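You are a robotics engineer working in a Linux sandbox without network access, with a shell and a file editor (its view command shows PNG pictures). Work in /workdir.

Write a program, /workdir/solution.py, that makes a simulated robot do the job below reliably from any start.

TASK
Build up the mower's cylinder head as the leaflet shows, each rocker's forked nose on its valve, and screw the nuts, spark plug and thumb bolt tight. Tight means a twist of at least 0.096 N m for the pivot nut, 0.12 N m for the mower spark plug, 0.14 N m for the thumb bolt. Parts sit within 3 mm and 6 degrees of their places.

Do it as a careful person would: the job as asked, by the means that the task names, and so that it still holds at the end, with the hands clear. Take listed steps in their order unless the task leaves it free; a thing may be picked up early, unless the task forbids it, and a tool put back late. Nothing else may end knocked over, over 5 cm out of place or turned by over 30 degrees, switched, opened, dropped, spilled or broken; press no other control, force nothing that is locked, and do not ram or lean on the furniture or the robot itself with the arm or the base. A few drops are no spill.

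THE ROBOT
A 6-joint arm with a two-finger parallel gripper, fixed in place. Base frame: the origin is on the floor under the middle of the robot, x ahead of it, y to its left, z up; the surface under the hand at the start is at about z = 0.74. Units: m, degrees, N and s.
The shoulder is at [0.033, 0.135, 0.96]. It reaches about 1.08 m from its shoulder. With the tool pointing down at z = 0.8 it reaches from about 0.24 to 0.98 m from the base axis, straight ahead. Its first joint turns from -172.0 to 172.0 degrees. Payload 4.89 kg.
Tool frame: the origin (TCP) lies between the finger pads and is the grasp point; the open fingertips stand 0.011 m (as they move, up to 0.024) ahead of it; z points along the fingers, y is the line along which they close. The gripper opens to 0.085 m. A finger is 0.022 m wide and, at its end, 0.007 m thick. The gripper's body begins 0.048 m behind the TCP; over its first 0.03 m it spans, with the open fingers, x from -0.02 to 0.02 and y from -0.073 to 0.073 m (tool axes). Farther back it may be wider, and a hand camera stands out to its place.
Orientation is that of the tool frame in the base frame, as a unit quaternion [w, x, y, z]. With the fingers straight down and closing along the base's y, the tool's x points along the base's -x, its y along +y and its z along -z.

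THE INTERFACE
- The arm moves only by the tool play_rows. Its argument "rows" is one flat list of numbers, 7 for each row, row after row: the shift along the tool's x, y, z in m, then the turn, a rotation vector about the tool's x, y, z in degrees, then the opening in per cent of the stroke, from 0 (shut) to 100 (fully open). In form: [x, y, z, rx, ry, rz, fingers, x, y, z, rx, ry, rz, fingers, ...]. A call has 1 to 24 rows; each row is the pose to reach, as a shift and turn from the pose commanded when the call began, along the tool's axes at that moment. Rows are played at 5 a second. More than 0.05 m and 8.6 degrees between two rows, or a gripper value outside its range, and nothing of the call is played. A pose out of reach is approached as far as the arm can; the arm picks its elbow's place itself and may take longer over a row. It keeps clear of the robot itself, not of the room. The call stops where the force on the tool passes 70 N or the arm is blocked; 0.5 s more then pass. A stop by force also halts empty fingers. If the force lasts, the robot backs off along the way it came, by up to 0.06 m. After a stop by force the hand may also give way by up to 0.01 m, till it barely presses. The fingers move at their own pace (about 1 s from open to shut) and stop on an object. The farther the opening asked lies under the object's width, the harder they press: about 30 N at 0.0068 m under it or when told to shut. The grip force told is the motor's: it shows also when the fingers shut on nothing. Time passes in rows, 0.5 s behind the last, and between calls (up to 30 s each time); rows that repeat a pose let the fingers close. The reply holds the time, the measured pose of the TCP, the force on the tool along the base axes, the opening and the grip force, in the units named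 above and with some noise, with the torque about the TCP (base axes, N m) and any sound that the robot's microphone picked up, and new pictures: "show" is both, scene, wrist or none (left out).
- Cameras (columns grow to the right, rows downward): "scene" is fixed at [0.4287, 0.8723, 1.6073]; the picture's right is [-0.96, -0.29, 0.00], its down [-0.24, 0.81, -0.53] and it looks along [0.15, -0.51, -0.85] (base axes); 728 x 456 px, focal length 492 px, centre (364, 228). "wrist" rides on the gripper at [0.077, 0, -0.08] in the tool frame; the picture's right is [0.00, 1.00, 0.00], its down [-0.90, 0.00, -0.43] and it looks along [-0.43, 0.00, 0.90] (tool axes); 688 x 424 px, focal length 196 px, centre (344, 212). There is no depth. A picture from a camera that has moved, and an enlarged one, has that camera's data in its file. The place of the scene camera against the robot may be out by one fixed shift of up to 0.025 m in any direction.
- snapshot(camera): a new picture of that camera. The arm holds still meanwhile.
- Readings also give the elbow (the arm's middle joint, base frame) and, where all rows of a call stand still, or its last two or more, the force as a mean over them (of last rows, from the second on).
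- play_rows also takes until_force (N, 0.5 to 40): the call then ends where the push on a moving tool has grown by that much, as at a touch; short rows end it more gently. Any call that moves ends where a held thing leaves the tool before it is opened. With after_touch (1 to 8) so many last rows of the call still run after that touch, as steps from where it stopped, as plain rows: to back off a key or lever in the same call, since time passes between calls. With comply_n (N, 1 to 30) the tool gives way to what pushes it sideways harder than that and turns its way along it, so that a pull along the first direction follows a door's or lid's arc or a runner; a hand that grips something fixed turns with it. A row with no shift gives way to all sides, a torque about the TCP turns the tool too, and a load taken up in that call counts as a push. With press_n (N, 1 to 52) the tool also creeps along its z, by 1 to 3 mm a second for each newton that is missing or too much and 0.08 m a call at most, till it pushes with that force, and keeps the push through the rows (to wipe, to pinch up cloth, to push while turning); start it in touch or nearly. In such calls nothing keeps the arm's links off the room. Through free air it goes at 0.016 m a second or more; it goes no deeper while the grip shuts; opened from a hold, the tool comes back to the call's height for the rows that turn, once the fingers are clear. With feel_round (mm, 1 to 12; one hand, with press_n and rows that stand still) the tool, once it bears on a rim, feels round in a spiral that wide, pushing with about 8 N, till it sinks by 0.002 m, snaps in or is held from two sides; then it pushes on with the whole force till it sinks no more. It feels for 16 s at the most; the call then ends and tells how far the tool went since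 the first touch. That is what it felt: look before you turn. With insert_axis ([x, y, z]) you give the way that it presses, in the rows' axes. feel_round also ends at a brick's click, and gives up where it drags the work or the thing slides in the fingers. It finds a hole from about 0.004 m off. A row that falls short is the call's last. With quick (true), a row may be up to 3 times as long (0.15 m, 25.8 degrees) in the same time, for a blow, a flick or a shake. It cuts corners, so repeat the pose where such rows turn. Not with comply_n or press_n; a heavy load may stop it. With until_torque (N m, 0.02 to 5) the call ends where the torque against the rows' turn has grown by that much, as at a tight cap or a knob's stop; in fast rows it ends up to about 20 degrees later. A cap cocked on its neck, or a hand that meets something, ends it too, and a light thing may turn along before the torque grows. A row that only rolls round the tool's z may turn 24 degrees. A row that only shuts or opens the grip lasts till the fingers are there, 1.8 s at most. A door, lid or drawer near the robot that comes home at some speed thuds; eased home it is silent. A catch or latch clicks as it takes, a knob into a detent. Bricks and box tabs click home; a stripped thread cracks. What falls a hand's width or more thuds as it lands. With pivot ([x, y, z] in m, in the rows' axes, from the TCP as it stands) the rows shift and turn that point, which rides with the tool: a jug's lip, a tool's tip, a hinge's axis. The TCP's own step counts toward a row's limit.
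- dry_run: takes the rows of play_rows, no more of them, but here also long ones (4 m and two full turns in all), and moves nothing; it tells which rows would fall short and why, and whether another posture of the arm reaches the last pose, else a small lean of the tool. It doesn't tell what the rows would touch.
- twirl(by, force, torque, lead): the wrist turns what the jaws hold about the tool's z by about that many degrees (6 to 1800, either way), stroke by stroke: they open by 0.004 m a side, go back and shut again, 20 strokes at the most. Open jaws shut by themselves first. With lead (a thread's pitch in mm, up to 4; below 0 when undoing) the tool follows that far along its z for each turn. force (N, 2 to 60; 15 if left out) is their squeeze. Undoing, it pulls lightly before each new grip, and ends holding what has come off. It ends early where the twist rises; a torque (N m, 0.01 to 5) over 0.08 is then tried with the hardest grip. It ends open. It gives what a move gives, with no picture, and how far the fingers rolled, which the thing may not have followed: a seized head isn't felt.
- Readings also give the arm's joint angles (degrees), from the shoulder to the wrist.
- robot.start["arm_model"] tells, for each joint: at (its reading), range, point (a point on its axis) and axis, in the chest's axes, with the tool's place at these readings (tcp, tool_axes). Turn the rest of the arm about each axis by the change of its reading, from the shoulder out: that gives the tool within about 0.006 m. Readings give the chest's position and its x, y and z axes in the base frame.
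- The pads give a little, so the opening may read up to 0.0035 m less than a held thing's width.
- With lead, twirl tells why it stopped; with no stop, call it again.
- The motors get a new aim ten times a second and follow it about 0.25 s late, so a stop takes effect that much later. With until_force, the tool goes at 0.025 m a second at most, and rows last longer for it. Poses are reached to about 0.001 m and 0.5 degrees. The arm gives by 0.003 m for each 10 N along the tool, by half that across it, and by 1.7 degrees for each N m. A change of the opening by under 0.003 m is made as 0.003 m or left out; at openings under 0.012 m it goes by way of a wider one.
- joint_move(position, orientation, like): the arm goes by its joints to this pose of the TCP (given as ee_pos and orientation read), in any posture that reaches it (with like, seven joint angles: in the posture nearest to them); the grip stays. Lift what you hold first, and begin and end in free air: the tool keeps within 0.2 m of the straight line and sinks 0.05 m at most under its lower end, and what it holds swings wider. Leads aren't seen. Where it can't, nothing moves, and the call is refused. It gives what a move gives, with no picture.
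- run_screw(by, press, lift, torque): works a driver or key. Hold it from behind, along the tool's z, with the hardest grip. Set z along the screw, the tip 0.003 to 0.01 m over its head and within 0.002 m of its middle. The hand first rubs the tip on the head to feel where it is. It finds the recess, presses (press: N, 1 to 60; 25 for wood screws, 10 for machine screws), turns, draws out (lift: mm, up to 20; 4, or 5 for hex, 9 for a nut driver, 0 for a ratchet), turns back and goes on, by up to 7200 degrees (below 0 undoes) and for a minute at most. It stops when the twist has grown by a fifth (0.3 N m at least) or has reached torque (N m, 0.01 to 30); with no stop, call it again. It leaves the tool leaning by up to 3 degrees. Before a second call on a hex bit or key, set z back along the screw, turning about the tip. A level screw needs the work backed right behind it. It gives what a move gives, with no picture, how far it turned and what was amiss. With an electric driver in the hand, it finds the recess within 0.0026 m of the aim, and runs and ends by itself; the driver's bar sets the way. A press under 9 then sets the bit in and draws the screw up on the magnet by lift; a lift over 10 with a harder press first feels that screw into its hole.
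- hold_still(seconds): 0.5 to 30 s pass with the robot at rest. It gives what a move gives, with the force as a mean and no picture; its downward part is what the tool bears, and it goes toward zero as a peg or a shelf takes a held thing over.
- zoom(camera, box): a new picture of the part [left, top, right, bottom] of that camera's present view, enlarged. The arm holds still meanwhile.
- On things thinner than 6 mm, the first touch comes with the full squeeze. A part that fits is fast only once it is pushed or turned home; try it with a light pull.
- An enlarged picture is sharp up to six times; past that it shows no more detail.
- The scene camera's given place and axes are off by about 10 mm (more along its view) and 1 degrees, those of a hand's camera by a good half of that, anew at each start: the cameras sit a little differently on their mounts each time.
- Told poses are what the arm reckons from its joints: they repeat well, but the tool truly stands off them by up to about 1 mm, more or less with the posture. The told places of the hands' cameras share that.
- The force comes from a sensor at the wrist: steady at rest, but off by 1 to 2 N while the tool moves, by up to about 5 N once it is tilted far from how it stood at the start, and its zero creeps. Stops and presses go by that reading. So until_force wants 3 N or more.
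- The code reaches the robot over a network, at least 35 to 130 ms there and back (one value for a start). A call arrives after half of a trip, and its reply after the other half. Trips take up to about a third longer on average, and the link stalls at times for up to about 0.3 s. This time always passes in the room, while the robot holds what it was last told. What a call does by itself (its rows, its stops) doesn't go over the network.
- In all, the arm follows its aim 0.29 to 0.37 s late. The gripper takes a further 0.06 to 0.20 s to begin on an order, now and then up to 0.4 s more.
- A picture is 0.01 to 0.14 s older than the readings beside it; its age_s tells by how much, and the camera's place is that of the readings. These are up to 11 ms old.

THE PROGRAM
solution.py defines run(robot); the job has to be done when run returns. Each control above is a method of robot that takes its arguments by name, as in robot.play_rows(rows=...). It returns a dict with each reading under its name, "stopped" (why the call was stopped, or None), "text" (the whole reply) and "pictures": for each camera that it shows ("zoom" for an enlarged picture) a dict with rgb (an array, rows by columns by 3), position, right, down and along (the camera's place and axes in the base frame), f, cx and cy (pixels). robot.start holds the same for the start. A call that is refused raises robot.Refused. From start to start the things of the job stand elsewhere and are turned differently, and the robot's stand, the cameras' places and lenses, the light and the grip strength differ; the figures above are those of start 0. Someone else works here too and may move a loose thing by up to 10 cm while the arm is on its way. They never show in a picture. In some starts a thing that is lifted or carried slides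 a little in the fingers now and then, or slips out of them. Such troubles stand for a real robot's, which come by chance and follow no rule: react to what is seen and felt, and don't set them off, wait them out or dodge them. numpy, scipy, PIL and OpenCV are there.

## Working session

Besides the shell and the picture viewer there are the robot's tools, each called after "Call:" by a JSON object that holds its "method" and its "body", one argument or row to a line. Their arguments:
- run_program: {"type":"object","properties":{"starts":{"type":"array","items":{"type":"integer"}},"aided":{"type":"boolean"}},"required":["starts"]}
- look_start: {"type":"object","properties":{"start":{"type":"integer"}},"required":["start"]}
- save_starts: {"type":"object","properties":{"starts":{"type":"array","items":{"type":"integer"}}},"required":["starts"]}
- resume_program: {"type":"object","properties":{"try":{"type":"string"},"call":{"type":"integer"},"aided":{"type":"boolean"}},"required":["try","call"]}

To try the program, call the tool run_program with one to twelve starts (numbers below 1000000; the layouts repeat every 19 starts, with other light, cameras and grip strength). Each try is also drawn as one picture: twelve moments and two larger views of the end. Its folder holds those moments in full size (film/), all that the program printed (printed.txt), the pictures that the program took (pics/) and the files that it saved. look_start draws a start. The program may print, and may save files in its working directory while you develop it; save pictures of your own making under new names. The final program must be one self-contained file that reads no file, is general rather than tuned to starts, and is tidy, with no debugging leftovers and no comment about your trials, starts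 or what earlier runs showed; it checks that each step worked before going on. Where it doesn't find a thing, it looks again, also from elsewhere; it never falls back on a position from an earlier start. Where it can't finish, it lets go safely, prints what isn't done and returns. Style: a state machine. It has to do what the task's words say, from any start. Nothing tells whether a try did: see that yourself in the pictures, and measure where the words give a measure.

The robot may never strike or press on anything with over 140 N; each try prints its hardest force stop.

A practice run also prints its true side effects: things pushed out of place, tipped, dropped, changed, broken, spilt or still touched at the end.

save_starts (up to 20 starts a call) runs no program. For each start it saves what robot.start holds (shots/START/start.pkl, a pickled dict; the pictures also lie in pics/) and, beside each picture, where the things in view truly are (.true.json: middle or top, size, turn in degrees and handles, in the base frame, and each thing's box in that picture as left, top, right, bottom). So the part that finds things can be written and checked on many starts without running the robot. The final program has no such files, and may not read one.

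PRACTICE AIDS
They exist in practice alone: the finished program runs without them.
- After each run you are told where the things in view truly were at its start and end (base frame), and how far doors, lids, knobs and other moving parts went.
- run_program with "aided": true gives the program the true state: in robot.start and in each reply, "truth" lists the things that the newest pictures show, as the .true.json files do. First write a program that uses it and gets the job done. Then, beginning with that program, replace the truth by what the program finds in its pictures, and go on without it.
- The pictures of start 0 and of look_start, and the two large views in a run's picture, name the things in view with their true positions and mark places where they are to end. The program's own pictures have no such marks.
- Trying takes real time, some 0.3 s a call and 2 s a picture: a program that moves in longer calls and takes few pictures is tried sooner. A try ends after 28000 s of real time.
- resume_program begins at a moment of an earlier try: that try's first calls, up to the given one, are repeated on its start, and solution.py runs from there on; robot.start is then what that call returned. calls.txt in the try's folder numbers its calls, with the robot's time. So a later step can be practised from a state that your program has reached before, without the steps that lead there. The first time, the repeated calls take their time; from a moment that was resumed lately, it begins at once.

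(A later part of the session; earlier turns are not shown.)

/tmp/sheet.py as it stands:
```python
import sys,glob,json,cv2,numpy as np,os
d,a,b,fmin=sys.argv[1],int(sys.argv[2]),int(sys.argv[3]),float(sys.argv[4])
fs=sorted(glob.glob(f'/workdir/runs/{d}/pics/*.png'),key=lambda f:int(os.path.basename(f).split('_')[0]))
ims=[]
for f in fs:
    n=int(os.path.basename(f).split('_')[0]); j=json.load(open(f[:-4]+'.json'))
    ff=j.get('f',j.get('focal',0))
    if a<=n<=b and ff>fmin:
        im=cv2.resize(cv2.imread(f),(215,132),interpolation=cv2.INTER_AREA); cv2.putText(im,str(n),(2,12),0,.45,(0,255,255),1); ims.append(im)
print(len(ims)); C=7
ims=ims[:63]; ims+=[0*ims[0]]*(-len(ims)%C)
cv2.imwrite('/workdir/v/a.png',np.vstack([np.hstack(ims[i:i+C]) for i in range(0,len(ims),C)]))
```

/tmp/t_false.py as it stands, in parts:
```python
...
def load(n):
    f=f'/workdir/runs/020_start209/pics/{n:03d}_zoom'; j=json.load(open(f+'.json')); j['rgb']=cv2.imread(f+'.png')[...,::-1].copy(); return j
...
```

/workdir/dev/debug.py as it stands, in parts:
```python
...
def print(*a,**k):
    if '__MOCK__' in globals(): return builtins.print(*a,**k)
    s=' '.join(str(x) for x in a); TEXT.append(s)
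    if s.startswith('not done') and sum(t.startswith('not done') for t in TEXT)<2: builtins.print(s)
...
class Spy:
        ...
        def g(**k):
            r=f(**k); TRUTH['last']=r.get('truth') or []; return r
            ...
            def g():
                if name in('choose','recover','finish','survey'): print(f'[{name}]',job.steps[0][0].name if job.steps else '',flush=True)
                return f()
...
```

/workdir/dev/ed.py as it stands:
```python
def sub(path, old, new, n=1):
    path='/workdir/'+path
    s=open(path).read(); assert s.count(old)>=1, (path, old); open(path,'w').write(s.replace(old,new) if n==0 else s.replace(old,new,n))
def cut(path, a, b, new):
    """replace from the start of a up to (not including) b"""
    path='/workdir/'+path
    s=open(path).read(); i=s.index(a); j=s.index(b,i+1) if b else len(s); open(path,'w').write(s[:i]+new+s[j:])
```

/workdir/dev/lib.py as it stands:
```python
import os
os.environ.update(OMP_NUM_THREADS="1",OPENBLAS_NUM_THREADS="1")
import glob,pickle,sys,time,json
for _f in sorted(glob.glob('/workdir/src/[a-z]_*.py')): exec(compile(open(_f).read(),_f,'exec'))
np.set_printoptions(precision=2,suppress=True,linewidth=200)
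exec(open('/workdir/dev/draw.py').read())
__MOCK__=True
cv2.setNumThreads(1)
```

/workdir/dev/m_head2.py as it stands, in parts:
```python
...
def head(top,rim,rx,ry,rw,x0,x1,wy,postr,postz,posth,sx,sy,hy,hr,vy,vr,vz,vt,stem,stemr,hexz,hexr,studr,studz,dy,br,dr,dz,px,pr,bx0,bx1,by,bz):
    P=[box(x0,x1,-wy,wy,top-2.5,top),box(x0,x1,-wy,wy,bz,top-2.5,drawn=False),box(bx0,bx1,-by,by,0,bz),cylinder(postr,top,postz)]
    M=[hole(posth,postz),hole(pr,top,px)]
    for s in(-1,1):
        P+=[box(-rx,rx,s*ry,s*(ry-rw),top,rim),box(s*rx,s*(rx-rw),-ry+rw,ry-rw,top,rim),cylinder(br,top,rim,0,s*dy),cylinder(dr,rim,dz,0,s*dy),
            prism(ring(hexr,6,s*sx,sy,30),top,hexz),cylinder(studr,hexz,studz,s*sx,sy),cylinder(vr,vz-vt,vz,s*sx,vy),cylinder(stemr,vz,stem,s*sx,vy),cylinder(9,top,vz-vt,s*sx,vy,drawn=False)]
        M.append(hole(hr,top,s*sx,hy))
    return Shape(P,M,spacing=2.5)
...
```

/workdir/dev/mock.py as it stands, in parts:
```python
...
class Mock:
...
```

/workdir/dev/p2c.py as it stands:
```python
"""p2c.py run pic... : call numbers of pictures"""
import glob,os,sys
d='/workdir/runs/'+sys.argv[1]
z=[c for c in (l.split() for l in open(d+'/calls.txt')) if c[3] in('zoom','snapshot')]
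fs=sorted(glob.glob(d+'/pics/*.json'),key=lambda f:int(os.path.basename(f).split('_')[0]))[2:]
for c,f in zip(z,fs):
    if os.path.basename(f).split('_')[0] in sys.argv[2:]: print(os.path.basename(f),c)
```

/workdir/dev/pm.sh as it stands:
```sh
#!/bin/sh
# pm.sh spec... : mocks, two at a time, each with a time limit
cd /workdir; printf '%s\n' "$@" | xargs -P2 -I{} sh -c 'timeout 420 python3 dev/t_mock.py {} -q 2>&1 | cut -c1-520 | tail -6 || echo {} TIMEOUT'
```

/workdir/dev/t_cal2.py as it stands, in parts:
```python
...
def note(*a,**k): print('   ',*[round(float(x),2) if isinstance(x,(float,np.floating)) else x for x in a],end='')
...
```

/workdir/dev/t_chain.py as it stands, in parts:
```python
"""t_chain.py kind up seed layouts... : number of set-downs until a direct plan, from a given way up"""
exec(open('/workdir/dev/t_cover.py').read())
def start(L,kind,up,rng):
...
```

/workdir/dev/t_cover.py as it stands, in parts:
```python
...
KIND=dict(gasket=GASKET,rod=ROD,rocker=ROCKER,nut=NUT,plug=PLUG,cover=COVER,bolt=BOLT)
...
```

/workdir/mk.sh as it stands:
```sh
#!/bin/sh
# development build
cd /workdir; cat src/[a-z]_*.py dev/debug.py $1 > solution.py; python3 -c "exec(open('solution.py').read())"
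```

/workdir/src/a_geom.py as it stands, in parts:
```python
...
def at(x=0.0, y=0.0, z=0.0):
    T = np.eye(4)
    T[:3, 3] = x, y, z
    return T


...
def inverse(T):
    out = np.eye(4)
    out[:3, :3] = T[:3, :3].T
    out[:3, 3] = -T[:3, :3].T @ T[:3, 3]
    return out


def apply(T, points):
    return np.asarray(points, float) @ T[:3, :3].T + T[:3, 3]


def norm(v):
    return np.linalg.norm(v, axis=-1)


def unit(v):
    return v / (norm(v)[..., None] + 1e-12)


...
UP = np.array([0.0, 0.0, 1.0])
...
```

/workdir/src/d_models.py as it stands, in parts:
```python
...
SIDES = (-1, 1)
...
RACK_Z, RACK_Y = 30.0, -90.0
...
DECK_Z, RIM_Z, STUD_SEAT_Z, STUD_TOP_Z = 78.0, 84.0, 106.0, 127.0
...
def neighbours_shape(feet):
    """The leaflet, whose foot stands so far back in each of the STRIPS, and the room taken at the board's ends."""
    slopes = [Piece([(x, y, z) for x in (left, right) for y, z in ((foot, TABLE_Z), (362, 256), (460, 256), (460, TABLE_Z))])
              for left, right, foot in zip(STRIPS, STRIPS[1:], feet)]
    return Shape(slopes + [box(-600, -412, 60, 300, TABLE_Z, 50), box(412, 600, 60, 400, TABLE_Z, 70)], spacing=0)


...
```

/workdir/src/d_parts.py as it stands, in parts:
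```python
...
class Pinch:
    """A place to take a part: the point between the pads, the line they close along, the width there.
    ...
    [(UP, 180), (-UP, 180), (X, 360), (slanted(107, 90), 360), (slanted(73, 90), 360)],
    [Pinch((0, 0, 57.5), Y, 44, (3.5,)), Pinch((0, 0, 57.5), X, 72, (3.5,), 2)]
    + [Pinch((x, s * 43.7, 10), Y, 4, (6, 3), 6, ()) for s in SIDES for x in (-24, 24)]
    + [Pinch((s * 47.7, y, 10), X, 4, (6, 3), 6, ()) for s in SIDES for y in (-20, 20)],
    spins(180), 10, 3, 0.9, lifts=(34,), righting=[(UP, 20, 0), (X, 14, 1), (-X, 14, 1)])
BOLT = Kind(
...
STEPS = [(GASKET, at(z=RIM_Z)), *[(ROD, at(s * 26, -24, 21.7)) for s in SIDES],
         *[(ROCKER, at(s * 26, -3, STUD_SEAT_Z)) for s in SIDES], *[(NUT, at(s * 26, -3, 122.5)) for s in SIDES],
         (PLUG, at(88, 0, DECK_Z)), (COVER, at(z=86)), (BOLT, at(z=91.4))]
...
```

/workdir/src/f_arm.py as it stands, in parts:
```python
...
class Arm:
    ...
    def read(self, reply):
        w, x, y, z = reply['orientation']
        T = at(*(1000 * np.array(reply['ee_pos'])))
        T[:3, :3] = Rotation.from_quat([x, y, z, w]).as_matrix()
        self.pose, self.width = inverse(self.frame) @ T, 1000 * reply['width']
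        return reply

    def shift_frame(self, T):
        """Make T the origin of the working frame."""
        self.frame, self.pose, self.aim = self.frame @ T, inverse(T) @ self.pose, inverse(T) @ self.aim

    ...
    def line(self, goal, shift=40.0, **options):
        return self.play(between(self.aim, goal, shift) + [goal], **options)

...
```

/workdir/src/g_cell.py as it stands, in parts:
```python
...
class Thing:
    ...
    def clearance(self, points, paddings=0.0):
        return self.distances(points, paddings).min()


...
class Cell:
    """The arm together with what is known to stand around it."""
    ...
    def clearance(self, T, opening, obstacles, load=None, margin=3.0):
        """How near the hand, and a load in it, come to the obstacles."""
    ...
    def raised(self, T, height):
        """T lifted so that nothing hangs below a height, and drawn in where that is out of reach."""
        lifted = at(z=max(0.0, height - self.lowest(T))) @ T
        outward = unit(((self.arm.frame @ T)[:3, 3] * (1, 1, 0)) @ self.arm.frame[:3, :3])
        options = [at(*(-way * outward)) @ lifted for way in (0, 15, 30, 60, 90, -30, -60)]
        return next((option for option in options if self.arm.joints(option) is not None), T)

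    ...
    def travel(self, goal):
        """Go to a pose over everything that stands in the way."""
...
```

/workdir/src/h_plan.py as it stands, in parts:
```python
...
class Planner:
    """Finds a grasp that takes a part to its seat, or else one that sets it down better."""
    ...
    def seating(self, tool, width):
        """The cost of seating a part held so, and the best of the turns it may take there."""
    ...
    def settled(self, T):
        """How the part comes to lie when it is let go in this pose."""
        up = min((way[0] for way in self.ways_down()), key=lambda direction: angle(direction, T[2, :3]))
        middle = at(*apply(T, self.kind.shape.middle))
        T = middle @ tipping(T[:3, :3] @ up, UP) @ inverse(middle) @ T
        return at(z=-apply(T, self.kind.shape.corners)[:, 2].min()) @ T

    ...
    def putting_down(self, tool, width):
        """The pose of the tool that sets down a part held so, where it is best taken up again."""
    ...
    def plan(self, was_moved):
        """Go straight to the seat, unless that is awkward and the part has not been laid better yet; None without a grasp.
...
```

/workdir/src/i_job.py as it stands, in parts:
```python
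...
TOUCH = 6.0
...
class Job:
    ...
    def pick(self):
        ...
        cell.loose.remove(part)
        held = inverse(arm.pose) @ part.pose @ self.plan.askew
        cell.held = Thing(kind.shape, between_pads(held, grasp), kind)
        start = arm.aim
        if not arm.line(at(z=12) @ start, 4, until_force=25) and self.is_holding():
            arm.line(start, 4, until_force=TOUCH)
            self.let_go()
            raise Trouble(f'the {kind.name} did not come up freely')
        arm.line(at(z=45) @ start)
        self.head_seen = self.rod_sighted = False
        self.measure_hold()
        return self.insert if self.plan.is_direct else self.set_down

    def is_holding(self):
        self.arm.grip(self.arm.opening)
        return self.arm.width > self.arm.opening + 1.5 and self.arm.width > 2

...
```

```bash
cd /workdir && cat > /tmp/ch.sh <<'EOF'
# kind up
out=$(timeout 270 python3 dev/t_chain.py $1 "$2" 1 0 3 5 7 8 11 14 16 2>&1)
echo "== $1 $2: $(echo "$out" | grep -c direct) ok of $(echo "$out" | wc -l); steps $(echo "$out" | awk -F'|' '{printf NF" "}')"; echo "$out" | grep -v direct | cut -c1-200
EOF
(for a in 'rocker (1,0,0)' 'rocker (-1,0,0)' 'nut (1,0,0)' 'bolt (1,0,0)' 'bolt (0,0,-1)'; do sh /tmp/ch.sh $a; done > /tmp/a.txt & for a in 'rod (1,0,0)' 'plug (1,0,0)' 'cover (1,0,0)' 'cover (0,1,0)' 'cover (0,0,-1)'; do sh /tmp/ch.sh $a; done > /tmp/b.txt; wait) ; cat /tmp/a.txt /tmp/b.txt
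```

```text
== rocker (1,0,0): 8 ok of 8; steps 2 2 2 2 2 2 2 2 
== rocker (-1,0,0): 8 ok of 8; steps 2 2 2 2 2 2 2 2 
== nut (1,0,0): 8 ok of 8; steps 3 2 2 2 2 3 2 2 
== bolt (1,0,0): 8 ok of 8; steps 1 2 1 1 1 1 1 1 
== bolt (0,0,-1): 8 ok of 8; steps 2 2 2 2 2 2 2 2 
== rod (1,0,0): 8 ok of 8; steps 2 2 1 2 2 2 2 2 
== plug (1,0,0): 8 ok of 8; steps 2 2 1 1 1 1 1 1 
== cover (1,0,0): 5 ok of 8; steps 1 1 1 1 1 1 1 1 
0 [-115.  -93.] NONE 6s
14 [-215.  -87.] NONE 5s
16 [-264.  -79.] NONE 5s
== cover (0,1,0): 0 ok of 8; steps 4 4 4 4 4 4 4 4 
0 [ 79. -78.] w4 [19,0]>[17,0] up[0,0.9,-0.3] | w4 [19,0]>[17,0] up[0,0.9,-0.3] | w4 [19,0]>[17,0] up[0,0.9,-0.3] | STUCK 23s
3 [-272. -100.] w4 [19,0]>[17,0] up[0,0.9,-0.3] | w4 [19,0]>[17,0] up[0,0.9,-0.3] | w4 [19,0]>[17,0] up[0,0.9,-0.3] | STUCK 12s
5 [-85. -98.] w4 [19,0]>[17,0] up[0,0.9,-0.3] | w4 [19,0]>[17,0] up[0,0.9,-0.3] | w4 [19,0]>[17,0] up[0,0.9,-0.3] | STUCK 21s
7 [-164.   64.] w4 [19,0]>[17,0] up[0,0.9,-0.3] | w4 [19,0]>[17,0] up[0,0.9,-0.3] | w4 [19,0]>[17,0] up[0,0.9,-0.3] | STUCK 22s
8 [-124. -103.] w4 [19,0]>[17,0] up[0,0.9,-0.3] | w4 [19,0]>[17,0] up[0,0.9,-0.3] | w4 [19,0]>[17,0] up[0,0.9,-0.3] | STUCK 19s
11 [-305.  -74.] w4 [19,0]>[17,0] up[0,0.9,-0.3] | w4 [19,0]>[17,0] up[0,0.9,-0.3] | w4 [19,0]>[17,0] up[0,0.9,-0.3] | STUCK 22s
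14 [-215.  -87.] w4 [19,0]>[17,0] up[0,0.9,-0.3] | w4 [19,0]>[17,0] up[0,0.9,-0.3] | w4 [19,0]>[17,0] up[0,0.9,-0.3] | STUCK 20s
16 [-264.  -79.] w4 [19,0]>[17,0] up[0,0.9,-0.3] | w4 [19,0]>[17,0] up[0,0.9,-0.3] | w4 [19,0]>[17,0] up[0,0.9,-0.3] | STUCK 22s
== cover (0,0,-1): 4 ok of 8; steps 2 2 2 2 2 2 2 2 
3 [-272. -100.] w4 [-22,0]>[62,0] up[-1,0,0] | NONE 6s
8 [-124. -103.] w4 [-22,0]>[62,0] up[-1,0,0] | NONE 9s
11 [-305.  -74.] w4 [-23,0]>[62,0] up[1,0,0] | NONE 10s
14 [-215.  -87.] w4 [-22,0]>[62,0] up[-1,0,0] | NONE 9s
```

```bash
cd /workdir && python3 /tmp/sheet.py 025_start322 330 720 500; cat runs/025_start322/printed.txt | head -14
```

```text
94
done: gasket
done: push rod
done: push rod
pick: the rocker slipped out
done: rocker
insert: the arm was stopped on its way
insert: the arm was stopped on its way
done: rocker
set_down: the arm was stopped on its way
locate: the nut is not where it was
locate: the nut is not where it was
locate: the nut is not where it was
locate: the nut is not where it was
locate: the nut is not where it was
```

View /workdir/v/a.png

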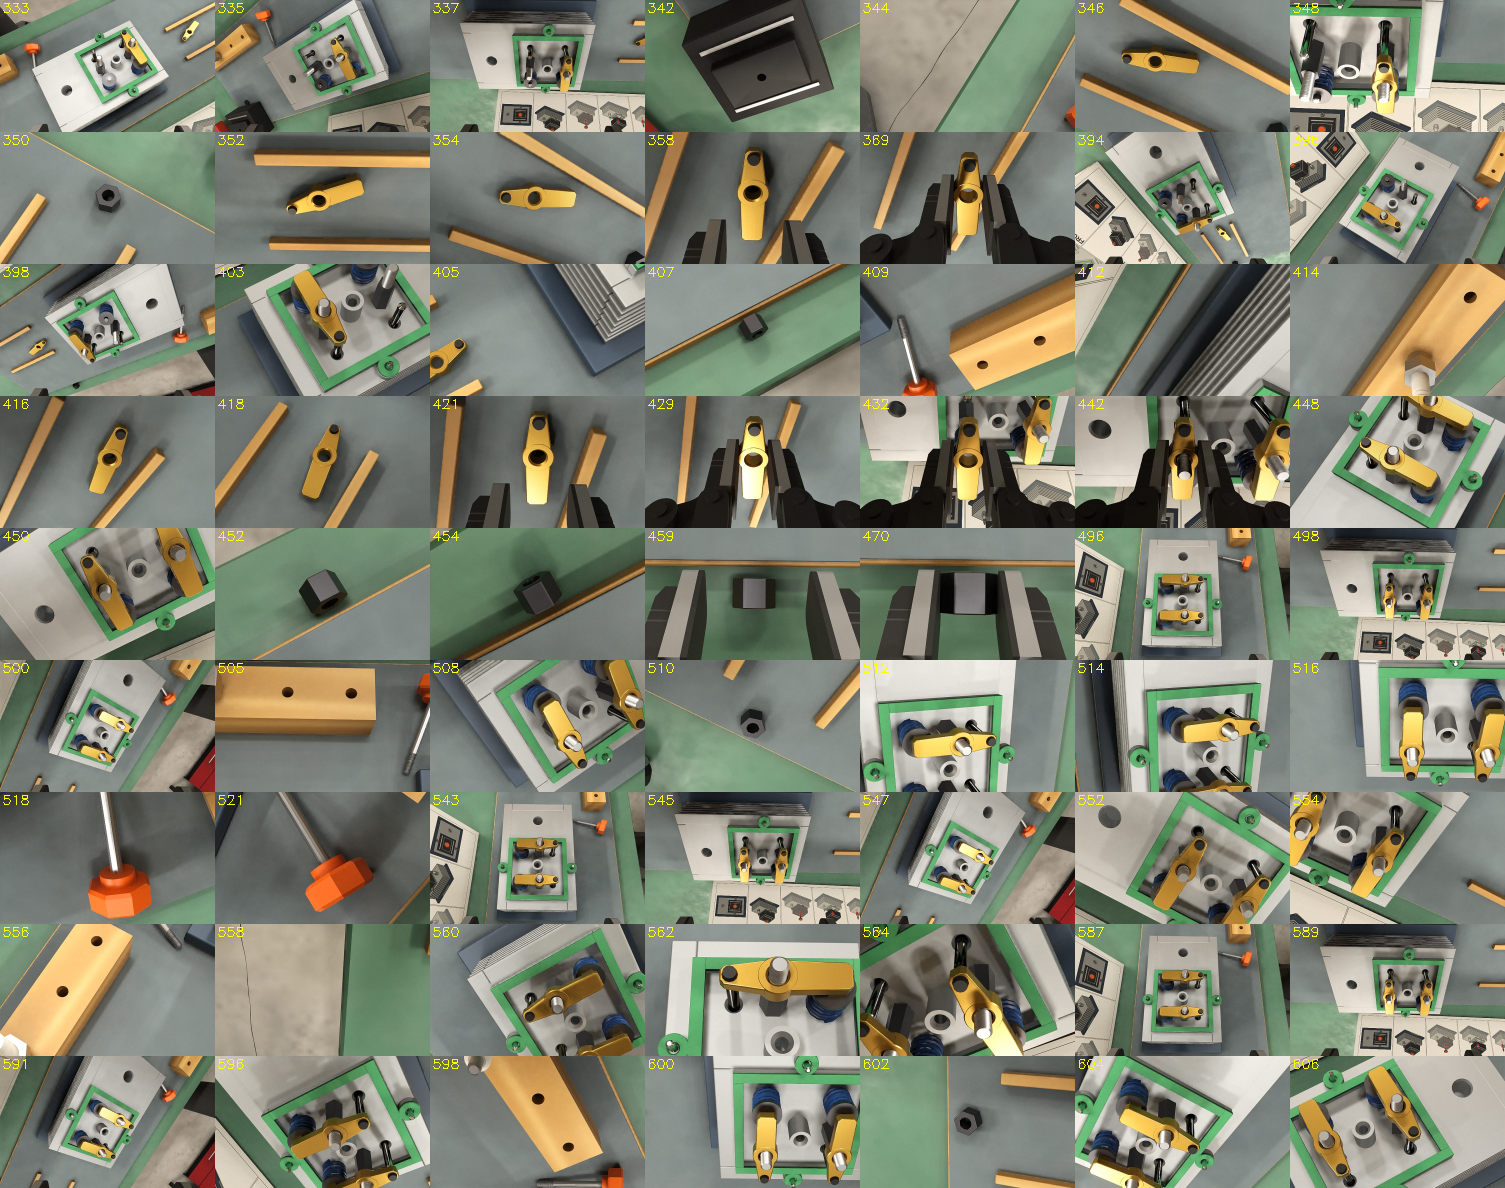

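```bash
cd /workdir && python3 dev/p2c.py 025_start322 452 459 470 475 476 477 478 479 480; sed -n 400,425p runs/025_start322/calls.txt | tr '\n' ';'; python3 - <<'EOF'
import glob,os,json,cv2,numpy as np
fs=sorted(glob.glob('/workdir/runs/025_start322/pics/*.json'),key=lambda f:int(os.path.basename(f).split('_')[0]))
ims=[]
for f in fs:
    n=int(os.path.basename(f).split('_')[0])
    if 452<=n<=484:
        j=json.load(open(f)); print(n,j['position'],j['along'],j['down'],j['f'])
        if n in(459,470) or 470<n: ims.append(cv2.resize(cv2.imread(f[:-5]+'.png'),(516,318)))
ims=ims[:6]; ims+=[0*ims[0]]*(6-len(ims))
cv2.imwrite('/workdir/v/a.png',np.vstack([np.hstack(ims[:3]),np.hstack(ims[3:])]))
EOF
```

```text
452_zoom.json ['406', '756.7', 's', 'zoom']
459_zoom.json ['412', '771.9', 's', 'zoom']
470_zoom.json ['423', '785.9', 's', 'zoom']
479_zoom.json ['432', '801.5', 's', 'zoom']
400 746.2 s play_rows;401 749.9 s play_rows;402 750.0 s zoom;403 753.1 s play_rows;404 753.2 s zoom;405 756.6 s play_rows;406 756.7 s zoom;407 760.4 s play_rows;408 760.5 s zoom;409 762.9 s play_rows;410 767.9 s play_rows;411 771.9 s play_rows;412 771.9 s zoom;413 774.1 s play_rows;414 775.3 s play_rows;415 776.4 s play_rows;416 777.6 s play_rows;417 778.7 s play_rows;418 780.5 s play_rows;419 782.0 s play_rows;420 783.8 s play_rows;421 784.9 s play_rows;422 785.9 s play_rows;423 785.9 s zoom;424 788.4 s play_rows;425 789.4 s play_rows;452 [0.5538, 0.4885, 0.9067] [-0.2178, 0.122, -0.9684] [0.8366, -0.4876, -0.2495] 1139.5
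454 [0.4523, 0.5467, 0.9126] [0.3735, -0.214, -0.9026] [0.7807, -0.453, 0.4305] 1137.8
459 [0.4922, 0.5221, 0.9222] [0.2157, -0.02, -0.9763] [-0.9765, -0.0016, -0.2157] 1179.3
470 [0.4915, 0.5215, 0.9221] [0.2156, -0.0201, -0.9762] [-0.9764, -0.0014, -0.2157] 1178.0
479 [0.5722, 0.6325, 1.0179] [0.6499, 0.0059, -0.76] [0.7599, -0.0001, 0.65] 376.2
481 [0.5372, 0.6323, 1.0666] [0.1843, 0.0039, -0.9828] [0.9828, 0.0041, 0.1843] 375.8
483 [0.5369, 0.4123, 1.0668] [0.1849, 0.0039, -0.9827] [0.9827, 0.0046, 0.1849] 375.8
```

View /workdir/v/a.png

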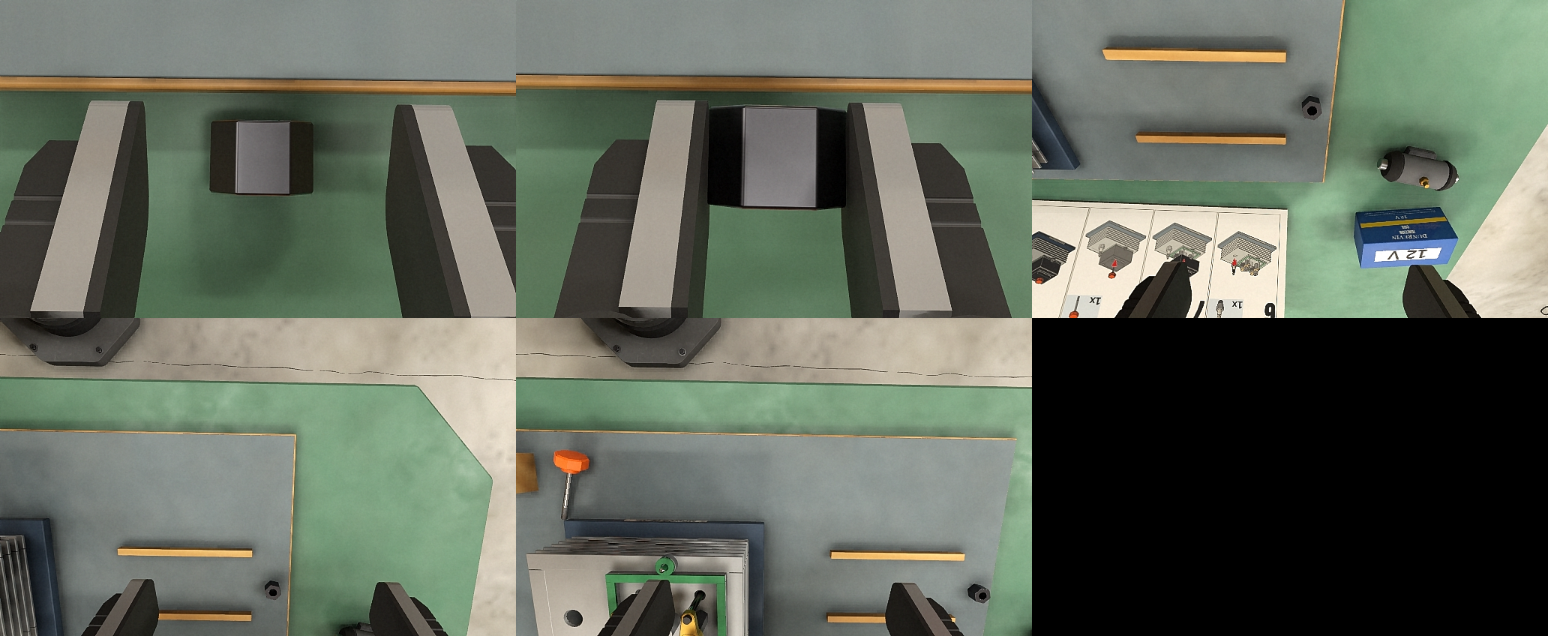

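```bash
cd /workdir && cat dev/t_mock.py | head -60; grep -n "def play_rows" -A50 dev/mock.py | head -90
```

```text
"""t_mock.py layout[:seed[:scatter[:drop]]] ...   (-q: quiet)"""
exec(open('/workdir/dev/lib.py').read()); exec(open('/workdir/dev/debug.py').read()); exec(open('/workdir/dev/mock.py').read())
import io,contextlib,traceback,faulthandler,signal; faulthandler.register(signal.SIGUSR1)
quiet='-q' in sys.argv
for a in [x for x in sys.argv[1:] if x[0]!='-']:
    p=[float(x) for x in a.split(':')]+[0,0,0]; t=time.time(); LOG.clear()
    m=Mock(int(p[0]),int(p[1]),bool(p[2]),drop=p[3]); buf=io.StringIO()
    try:
        with contextlib.redirect_stdout(buf if quiet else sys.stdout): run(m)
    except Exception: traceback.print_exc()
    open(f'/workdir/v/mock_{a}.txt','w').write(buf.getvalue())
    print(a,'LEFT' if m.verdict() else 'ok',m.verdict(),f'{time.time()-t:.0f}s calls {m.calls} pics {m.pics}',[l for l in buf.getvalue().split('\n') if l and l[0] not in ' [' and not l.startswith('done')][:8],sorted(set(n for n in m.notes if 'set down' not in n))[:6],flush=True)
pickle.dump(LOG,open('/workdir/v/log.pkl','wb'))
158:    def play_rows(s,rows,until_force=None,press_n=None,insert_axis=None,**k):
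159-        rows=np.array(rows).reshape(-1,7); assert 1<=len(rows)<=24 and np.isfinite(rows).all(); T0=s.T; prev=np.eye(4)
160-        for r in rows:
161-            M=from_vector(np.r_[1000*r[:3],r[3:6]]); v=to_vector(inverse(prev)@M); prev=M
162-            if norm(v[:3])>50 or norm(v[3:])>8.6 or not 0<=r[6]<=100: raise s.Refused(f'row too long {v}')
163-        for r in rows:
164-            T=T0@from_vector(np.r_[1000*r[:3],r[3:6]]); s.t+=.2
165-            if s.kin.joints(T,0) is None: s.note('out of reach'); return s.reply(text='out of reach')
166-            if not np.allclose(T,s.T,atol=1e-6):
167-                for U in between(s.T,T,.4 if until_force else 25):
168-                    back=s.T; s.move(U); d,what=s.depth()
169-                    if until_force and d<-.05 and U[2,3]<back[2,3]: s.move(back); (s.note('touch',what) if what.startswith('hand') else 0); return s.reply('touch')
170-                    if d<-1: s.note('COLLISION',what,round(d,1))
171-                if s.held and s.held[0].seat is not None and s.seat_of(s.held[0])[0] is None: s.held[0].seat=None
172-                if s.held and s.rng.random()<s.drop and s.held[0].seat is None:
173-                    b=s.held[0]; s.held=None; s.scatter(b,b.T[:3,3]); s.width=r[6]*.853; s.note(b.name,'SLIPPED OUT'); return s.reply('the held thing left the tool')
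174-            s.set_opening(r[6]*.853)
175-        if press_n:
176-            way=s.T[:3,:3]@unit(np.array(insert_axis or (0,0,1.)))
177-            for _ in range(30):
178-                back=s.T; s.move(at(*(.2*way))@s.T)
179-                if s.depth()[0]<-.05: s.move(back); break
180-        s.t+=.5; return s.reply()
181-    def twirl(s,by,force=15,torque=None,lead=0):
182-        s.set_opening(0); s.t+=60
183-        if s.held is None: s.note('twirl on nothing'); return s.reply(**{'fingers rolled':min(by,1000)})
184-        b=s.held[0]; Z,h=s.seat_of(b); b.run=1
185-        if Z is None or angle(-s.T[:3,2],UP)>4: s.note('BAD twirl'); way=0
186-        else: way=min(h,min(by,1000)/360*1.25)
187-        s.move(at(z=-way)@s.T); s.set_opening(s.width+9); b.tight=Z is not None and h-way<1e-3
188-        return s.reply('the twist at the wrist rose to the torque asked for' if b.tight else None,**{'fingers rolled':way/1.25*360})
189-    def verdict(s): return [b.name for b in s.bodies if b.seat is None or b.name in RIDE and not b.tight]
```

```bash
cd /workdir && cat > dev/t_carry.py <<'EOF'
"""t_carry.py L..: where held parts are carried (board frame), from plans on the truth"""
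exec(open('/workdir/dev/t_cover.py').read())
def leg(cell,kind,g,T,goal,tag):
    arm=cell.arm; arm.aim=arm.pose=T; arm.opening=g.width-9; cell.held=Thing(kind.shape,inverse(g.tool),kind); got=[]
    arm.play=lambda poses,**o:(got.extend(poses),True)[1]
    try: cell.travel(goal)
    except Trouble: return f'{tag}:NOWAY'
    P=np.array([apply(U,cell.held.middle) for U in [T]+got]); a,b=P[0,:2],P[-1,:2]; d=unit(b-a)
    t=np.clip((P[:,:2]-a)@d,0,norm(b-a)); off=norm(P[:,:2]-a-t[:,None]*d).max()
    out=lambda p:np.maximum(abs(p[...,0])-370,abs(p[...,1])-135)
    return f'{tag}:bulge {off:.0f} out {out(P).max():.0f}({out(P[0]):.0f}) z {P[:,2].max():.0f}'
for a in sys.argv[1:]:
    m=Mock(int(a)); cell=Cell(m); cell.arm.shift_frame(m.B); cell.neighbours=neighbours_shape([200]*12)
    cell.loose=[Thing(KIND[b.name].shape,inverse(m.B)@b.T,KIND[b.name]) for b in m.bodies]; res=[]
    for kind,s in STEPS:
        seat=cell.head.pose@s; part=min([t for t in cell.loose if t.kind is kind],key=lambda t:norm(t.middle-seat[:3,3])); cell.tried=[]
        for n in range(4):
            cell.held=None; pl=Planner(cell,part,seat).plan(n>0); g=pl.grasp; cell.tried.append(part.pose@g.tool); cell.loose.remove(part)
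            T=at(z=45)@part.pose@g.tool; P=Planner(cell,Thing(part.shape,at(z=45)@part.pose,kind),seat)
            if pl.is_direct:
                S=P.seating(g.tool,g.width)[1]; res.append(leg(cell,kind,g,T,at(z=max(kind.entry+6,STUD_TOP_Z+12-s[2,3]-kind.shape.low[2]))@seat@S@g.tool,kind.name[:6])); break
            goal=P.putting_down(g.tool,g.width); res.append(leg(cell,kind,g,T,at(z=40)@goal,kind.name[:6]+'-down'))
            part=Thing(part.shape,P.settled(goal@inverse(g.tool)),kind); cell.loose.append(part)
        cell.seated.append((kind,s))
    print(a,'; '.join(res),flush=True)
EOF
(timeout 500 python3 dev/t_carry.py 18 0 1 > /tmp/a.txt 2>&1 & timeout 500 python3 dev/t_carry.py 12 15 7 > /tmp/b.txt 2>&1; wait); cat /tmp/a.txt /tmp/b.txt
```

```text
18 gasket:bulge 14 out -86(-100) z 157; push r:bulge 18 out -46(-46) z 183; push r:bulge 17 out -46(-46) z 183; rocker:bulge 19 out -17(-17) z 145; rocker:bulge 38 out -7(-7) z 145; nut-down:bulge 1 out 12(12) z 78; nut-down:bulge 14 out -35(-45) z 80; nut:bulge 8 out -45(-45) z 145; nut:bulge 50 out -21(-21) z 149; spark :bulge 19 out -45(-45) z 175; cover:bulge 22 out -31(-32) z 182; thumb -down:bulge 7 out -60(-60) z 80; thumb :bulge 35 out -99(-105) z 229
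0 gasket:bulge 15 out -85(-100) z 157; push r:bulge 19 out -46(-46) z 183; push r:bulge 17 out -46(-46) z 183; rocker:bulge 4 out -5(-5) z 162; rocker:bulge 41 out -24(-24) z 146; nut-down:bulge 34 out 25(13) z 78; nut-down:bulge 0 out -45(-45) z 79; nut:bulge 10 out -45(-45) z 157; nut:bulge 7 out -30(-30) z 145; spark :bulge 19 out -45(-45) z 175; cover:bulge 23 out -90(-90) z 186; thumb -down:bulge 20 out -2(-2) z 88; thumb :bulge 35 out -99(-105) z 230
1 gasket:bulge 13 out -87(-100) z 160; push r:bulge 18 out -46(-46) z 183; push r:bulge 16 out -46(-46) z 183; rocker-down:bulge 3 out 23(23) z 121; rocker:bulge 14 out -45(-45) z 163; rocker:bulge 25 out -39(-39) z 157; nut-down:bulge 15 out 10(10) z 82; nut-down:bulge 14 out -55(-65) z 80; nut:bulge 5 out -65(-65) z 157; nut-down:bulge 2 out 17(17) z 79; nut:bulge 1 out -45(-45) z 159; spark :bulge 18 out -45(-45) z 175; cover:bulge 20 out -64(-72) z 182; thumb -down:bulge 31 out -78(-124) z 137; thumb :bulge 35 out -80(-105) z 229
12 gasket:bulge 22 out -78(-100) z 140; push r:bulge 18 out -46(-46) z 183; push r:bulge 17 out -46(-46) z 183; rocker:bulge 8 out -36(-36) z 156; rocker:bulge 20 out -51(-51) z 157; nut-down:bulge 10 out 7(7) z 120; nut:bulge 7 out -45(-45) z 145; nut:bulge 33 out -45(-45) z 164; spark :bulge 19 out -45(-45) z 175; cover:bulge 19 out -46(-48) z 182; thumb :bulge 83 out 33(33) z 237
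15 gasket:bulge 15 out -85(-100) z 157; push r:bulge 19 out -46(-46) z 183; push r:bulge 17 out -46(-46) z 183; rocker:bulge 14 out -26(-26) z 145; rocker:bulge 33 out -19(-19) z 156; nut-down:bulge 2 out 14(14) z 79; nut:bulge 4 out -45(-45) z 157; nut-down:bulge 24 out -13(-13) z 82; nut:bulge 6 out -45(-45) z 157; spark :bulge 19 out -45(-45) z 175; cover:bulge 12 out -68(-69) z 182; thumb :bulge 46 out -12(-12) z 228
7 gasket:bulge 9 out -91(-100) z 154; push r:bulge 11 out -46(-46) z 183; push r:bulge 10 out -46(-46) z 183; rocker:bulge 2 out -62(-62) z 158; rocker:bulge 32 out -3(-3) z 158; nut:bulge 3 out -53(-53) z 157; nut:bulge 10 out -65(-65) z 159; spark :bulge 11 out -45(-45) z 175; cover:bulge 25 out -37(-37) z 189; thumb :bulge 21 out -55(-61) z 228
```

```bash
cd /workdir && python3 - <<'EOF'
exec(open('/workdir/dev/ed.py').read())
sub('src/i_job.py','''        arm.line(at(z=45) @ start)
        self.head_seen''','''        self.draw_in()
        arm.line(at(z=start[2, 3] + 45 - arm.aim[2, 3]) @ arm.aim)
        self.head_seen''')
sub('src/i_job.py','''    def is_holding(self):''','''    def draw_in(self):
        """Bring a part from near the table's edge in over the board, low down, as far as the way is free."""
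        cell, arm = self.cell, self.arm
        low, obstacles = cell.raised(arm.aim, 16), cell.obstacles()
        outside = RACK_Y - apply(inverse(cell.board.pose) @ low, cell.held.middle)[1]
        poses = [at(*(way * cell.board.pose[:3, 1])) @ low for way in np.arange(0, outside, 5.0)]
        free = list(itertools.takewhile(
            lambda T: all(cell.clearance(at(z=z) @ T, arm.opening, obstacles, cell.held) > 8 for z in (0, 35)), poses))
        note('draw in', outside, len(free))
        if len(free) > 3 and arm.line(low, 6):
            arm.line(free[-1], 5, until_force=TOUCH + 4)

    def is_holding(self):''')
sub('src/d_parts.py','''    [Pinch((0, 0, 57.5), Y, 44, (3.5,)), Pinch((0, 0, 57.5), X, 72, (3.5,), 2)]
''','''    [Pinch((0, 0, 57.5), Y, 44, (3.5,)), Pinch((0, 0, 57.5), X, 72, (3.5,), 2)]
    + [Pinch((s * 18, 0, 62), Y, 44, (3.5,), 5) for s in SIDES] + [Pinch((0, s * 6, 62), X, 72, (3.5,), 6) for s in SIDES]
''')
EOF
grep -n "RACK_Y" src/d_models.py | head -2; grep -n "def cover_shape" -A10 src/d_models.py; (for a in 'cover (1,0,0)' 'cover (0,0,-1)'; do sh /tmp/ch.sh $a; done > /tmp/a.txt & for a in 'cover (0,1,0)' ; do sh /tmp/ch.sh $a; done > /tmp/b.txt; wait) ; cat /tmp/a.txt /tmp/b.txt
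```

```text
11:RACK_Z, RACK_Y = 30.0, -90.0
34:    return Shape(pieces, [hole(4, RACK_Z, x, RACK_Y) for x in (*ROD_HOLES, 325)], 4.0)
80:def cover_shape():
81-    pieces = [box(-49.7, 49.7, -45.7, 45.7, 47, 50.7), box(-35.4, 35.4, -21.1, 21.1, 50.7, 63.5)]
82-    for s in SIDES:
83-        pieces += [box(-49.7, 49.7, s * 45.7, s * 41.8, 0, 47), box(s * 49.7, s * 45.8, -41.8, 41.8, 0, 47),
84-                   cylinder(8, 0, 4.4, 0, s * 53)]
85-    ears = [hole(3.3, z, 0, s * 53, facing) for s in SIDES for z, facing in ((4.4, 1), (0, -1))]
86-    stripes = [([(-39.9, s * 31.1, 52.5), (39.9, s * 31.1, 52.5), (39.9, s * 34.9, 52.5), (-39.9, s * 34.9, 52.5)], UP)
87-               for s in SIDES]
88-    return Shape(pieces, [hole(3.6, 63.5)] + ears + stripes, 3.0)
89-
90-
== cover (1,0,0): 8 ok of 8; steps 2 1 2 1 2 1 2 2 
== cover (0,0,-1): 8 ok of 8; steps 2 2 2 2 2 2 2 2 
== cover (0,1,0): 0 ok of 7; steps 4 4 4 4 4 4 4 
0 [ 79. -78.] w4 [19,0]>[17,0] up[0,0.9,-0.3] | w4 [19,0]>[17,0] up[0,0.9,-0.3] | w4 [19,0]>[17,0] up[0,0.9,-0.3] | STUCK 47s
3 [-272. -100.] w4 [19,0]>[17,0] up[0,0.9,-0.3] | w4 [19,0]>[17,0] up[0,0.9,-0.3] | w4 [19,0]>[17,0] up[0,0.9,-0.3] | STUCK 19s
5 [-85. -98.] w4 [19,0]>[17,0] up[0,0.9,-0.3] | w4 [19,0]>[17,0] up[0,0.9,-0.3] | w4 [19,0]>[17,0] up[0,0.9,-0.3] | STUCK 41s
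7 [-164.   64.] w4 [19,0]>[17,0] up[0,0.9,-0.3] | w4 [19,0]>[17,0] up[0,0.9,-0.3] | w4 [19,0]>[17,0] up[0,0.9,-0.3] | STUCK 51s
8 [-124. -103.] w4 [19,0]>[17,0] up[0,0.9,-0.3] | w4 [19,0]>[17,0] up[0,0.9,-0.3] | w4 [19,0]>[17,0] up[0,0.9,-0.3] | STUCK 35s
11 [-305.  -74.] w4 [19,0]>[17,0] up[0,0.9,-0.3] | w4 [19,0]>[17,0] up[0,0.9,-0.3] | w4 [19,0]>[17,0] up[0,0.9,-0.3] | STUCK 40s
14 [-215.  -87.] w4 [19,0]>[17,0] up[0,0.9,-0.3] | w4 [19,0]>[17,0] up[0,0.9,-0.3] | w4 [19,0]>[17,0] up[0,0.9,-0.3] | STUCK 34s
```

```bash
cd /workdir && python3 - <<'EOF'
exec(open('/workdir/dev/ed.py').read())
sub('src/d_parts.py','righting=[(UP, 20, 0), (X, 14, 1), (-X, 14, 1)])','righting=[(UP, 20, 0), (X, 14, 1), (-X, 14, 1), (-UP, 14, 1.6)])')
EOF
(timeout 400 python3 dev/t_chain.py cover "(0,1,0)" 1 0 3 5 > /tmp/a.txt 2>&1 & timeout 400 python3 dev/t_chain.py cover "(0,0,-1)" 1 0 3 8 11 14 > /tmp/b.txt 2>&1; wait); cat /tmp/a.txt /tmp/b.txt
```

```text
0 [ 79. -78.] w4 [49,0]>[-20,0] up[0,0,-1] | w4 [-23,0]>[62,0] up[1,0,0] | direct w44 4s
3 [-272. -100.] w4 [49,0]>[-20,0] up[0,0,-1] | w4 [-23,0]>[62,0] up[1,0,0] | direct w44 4s
5 [-85. -98.] w4 [49,0]>[-20,0] up[0,0,-1] | w4 [-23,0]>[62,0] up[1,0,0] | direct w44 5s
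0 [-225.  -53.] w4 [-22,0]>[62,0] up[-1,0,0] | direct w44 1s
3 [-272. -100.] w4 [-22,0]>[62,0] up[-1,0,0] | direct w44 1s
8 [-124. -103.] w4 [-22,0]>[62,0] up[-1,0,0] | direct w44 2s
11 [-305.  -74.] w4 [-23,0]>[62,0] up[1,0,0] | direct w44 2s
14 [-215.  -87.] w4 [-22,0]>[62,0] up[-1,0,0] | direct w44 2s
```

```bash
cd /workdir && sh mk.sh && timeout 570 sh dev/pm.sh 1:1 18:2 12:3 0:4 3:5 15:6; grep -h "draw in" v/mock_1:1.txt v/mock_18:2.txt v/mock_12:3.txt v/mock_0:4.txt v/mock_3:5.txt | awk '$4>10{printf "%s/%s ",$4,$5}'
```

```text
18:2 ok [] 168s calls 357 pics 122 [] ['COLLISION bolt-head -1.2', 'COLLISION bolt-head -1.6', 'COLLISION bolt-head -2.0', 'COLLISION bolt-head -2.3', 'COLLISION bolt-head -2.6', 'COLLISION bolt-head -3.0']
1:1 ok [] 180s calls 398 pics 131 [] ['touch hand-board']
0:4 ok [] 110s calls 337 pics 115 [] ['COLLISION bolt-board -1.9']
12:3 ok [] 145s calls 323 pics 117 [] []
3:5 ok [] 99s calls 317 pics 112 [] []
15:6 ok [] 98s calls 340 pics 119 [] []
68.2/14 62.15/13 28.16/6 57.02/12 52.11/11 71.57/15 40.11/6 15.24/4 43.2/0 42.31/9 
```

```bash
cd /workdir; awk '/\[choose\] thumb/{p=1} p' v/mock_18:2.txt | cut -c1-170 | head -30; grep -n "def note" -A4 dev/mock.py; grep -n "def depth" -A22 dev/mock.py
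```

```text
[choose] thumb bolt
  . located thumb bolt 0.7 [102.61 -68.53   9.92] 79.04 #106
  . plan False opening 41.8 up in tool [ 0.32  0.   -0.95] penalty 1.4 askew [0. 0. 0.]
  . last look 0.69 [-0.01  0.1   0.1   0.07  0.    0.01] #108
  . gripped 27.83 27.8 short -0.11
   [mock] COLLISION bolt-head -3.0
   [mock] COLLISION bolt-head -2.6
   [mock] COLLISION bolt-head -2.3
   [mock] COLLISION bolt-head -2.3
   [mock] COLLISION bolt-head -2.3
   [mock] COLLISION bolt-head -2.3
   [mock] COLLISION bolt-head -2.0
   [mock] COLLISION bolt-head -1.6
   [mock] COLLISION bolt-head -1.2
  . draw in -15.12 0
  . hold 0.69 [-0.1   0.1   0.03] [ 0.07  0.03 -0.  ] 0.35 [ 0.32 22.75  0.47] [-0.24 -0.22  9.66] #109
  . set down -0.45 up in tool [ 0.3   0.   -0.95] up in part [ 0.98 -0.    0.17]
   [mock] bolt set down, fell -0.3 up [-0.99 -0.    0.17]
  . located thumb bolt 0.61 [195.62  31.68   9.14] 80.3 #110
  . plan True opening 41.8 up in tool [ 0.85 -0.   -0.53] penalty 0.0 askew [0. 0. 0.]
  . last look 0.76 [ 0.03  0.   -0.06  0.01  0.    0.  ] #112
  . gripped 27.86 27.8 short -0.03
  . draw in -119.86 0
  . hold 0.77 [ 0.08 -0.11  0.02] [ 0.02 -0.07 -0.06] 0.77 [ 0.1  -0.12  0.05] [ 0.06 -0.07 -0.12] #113
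  . hold 0.82 [-0.22 -0.05 -0.1 ] [ 0.04  0.13 -0.04] 0.83 [-0.27 -0.06 -0.22] [ 0.08  0.14 -0.1 ] #114
  . head 0.91 [-0.08  0.09 -0.01  0.    0.   -0.  ] #115
  . lowered 7.05 ride 7.0 [0.03 0.  ]
  . hold 0.77 [ 0.   -0.04 -0.09] [-0.07  0.01  0.04] 0.78 [-0.01 -0.06 -0.13] [-0.12  0.    0.09] #116
  .   now at [0.06 0.13 7.03] 0.06
  . head 0.91 [-0.   -0.    0.01  0.    0.    0.01] #117
99:    def note(s,*a):
100-        s.notes.append(' '.join(map(str,a)))
101-        if s.verbose: print('   [mock]',*a)
102-    def shot(s,box_):
103-        p=s.st['pictures']['wrist']; H,W=p['rgb'].shape[:2]; f,cx,cy=p['f'],p['cx'],p['cy']; s.pics+=1
144:    def depth(s):
145-        _,P,pad=hand_shape(round(s.width)); P=apply(s.T,P); out=[]
146-        solids=[('board',BOARD,s.B),('table',TABLE,s.B),('head',HEAD,s.H)]+[(b.name,b.S,b.T) for b in s.bodies if s.held is None or b is not s.held[0]]
147-        for n,S,T in solids: out.append((Thing(S,T).clearance(P,0*pad),'hand-'+n))
148-        if s.held:
149-            b=s.held[0]; Z,h=s.seat_of(b)
150-            if Z is not None: out.append((h-(RIDE.get(b.name,0) if not hasattr(b,'run') else h),b.name+'-seat'))
151-            elif not(b.name in('rod','plug') and abs(apply(inverse(s.B),b.T[:3,3])[1]+90)<6):
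152-                P=apply(b.T,np.vstack([b.S.corners,b.S.points]))
153-                for n,S,T in solids: out.append((Thing(S,T).clearance(P,np.zeros(len(P)))+.5,b.name+'-'+n))
154-        return min(out)
155-    def move(s,T):
156-        s.T=T
157-        if s.held: s.held[0].T=T@s.held[1]
158-    def play_rows(s,rows,until_force=None,press_n=None,insert_axis=None,**k):
159-        rows=np.array(rows).reshape(-1,7); assert 1<=len(rows)<=24 and np.isfinite(rows).all(); T0=s.T; prev=np.eye(4)
160-        for r in rows:
161-            M=from_vector(np.r_[1000*r[:3],r[3:6]]); v=to_vector(inverse(prev)@M); prev=M
162-            if norm(v[:3])>50 or norm(v[3:])>8.6 or not 0<=r[6]<=100: raise s.Refused(f'row too long {v}')
163-        for r in rows:
164-            T=T0@from_vector(np.r_[1000*r[:3],r[3:6]]); s.t+=.2
165-            if s.kin.joints(T,0) is None: s.note('out of reach'); return s.reply(text='out of reach')
166-            if not np.allclose(T,s.T,atol=1e-6):
```

Call:
{"method": "resume_program", "body": {
  "try": "025_start318",
  "call": 297,
  "aided": true
}}

```text
start 318: the program ran to its end; ended at 2039 s after 529 calls; force stops 0; side effects: none; picture: runs/026_start318/film.png
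truly, at the start (base frame, m): cover gasket middle [0.827, 0.55, 0.762], turned -90.0 degrees; push rod middle [0.704, 0.135, 0.799], turned -90.0 degrees; rocker arm middle [0.677, 0.62, 0.758], turned 111.0 degrees; push rod middle [0.704, 0.089, 0.799], turned -90.0 degrees; rocker arm middle [0.723, 0.474, 0.758], turned 166.0 degrees; valve cover middle [0.851, -0.031, 0.784], turned 179.0 degrees; pivot nut middle [0.678, 0.382, 0.758], turned 91.0 degrees; pivot nut middle [0.869, 0.442, 0.758], turned 54.0 degrees; mower spark plug middle [0.702, 0.035, 0.806], turned -90.0 degrees; thumb bolt middle [0.669, -0.034, 0.762], turned -80.0 degrees
truly, at the end (base frame, m): cover gasket middle [0.827, 0.319, 0.837], turned -90.0 degrees; valve cover middle [0.827, 0.32, 0.87], turned 90.0 degrees; mower spark plug middle [0.827, 0.232, 0.855], turned 0.0 degrees; thumb bolt middle [0.827, 0.32, 0.882], turned -64.0 degrees; mower cylinder head middle [0.827, 0.292, 0.815], turned -90.0 degrees; engine board middle [0.792, 0.3, 0.761], turned -90.0 degrees; engine leaflet middle [1.084, 0.387, 0.873], turned -83.0 degrees
```

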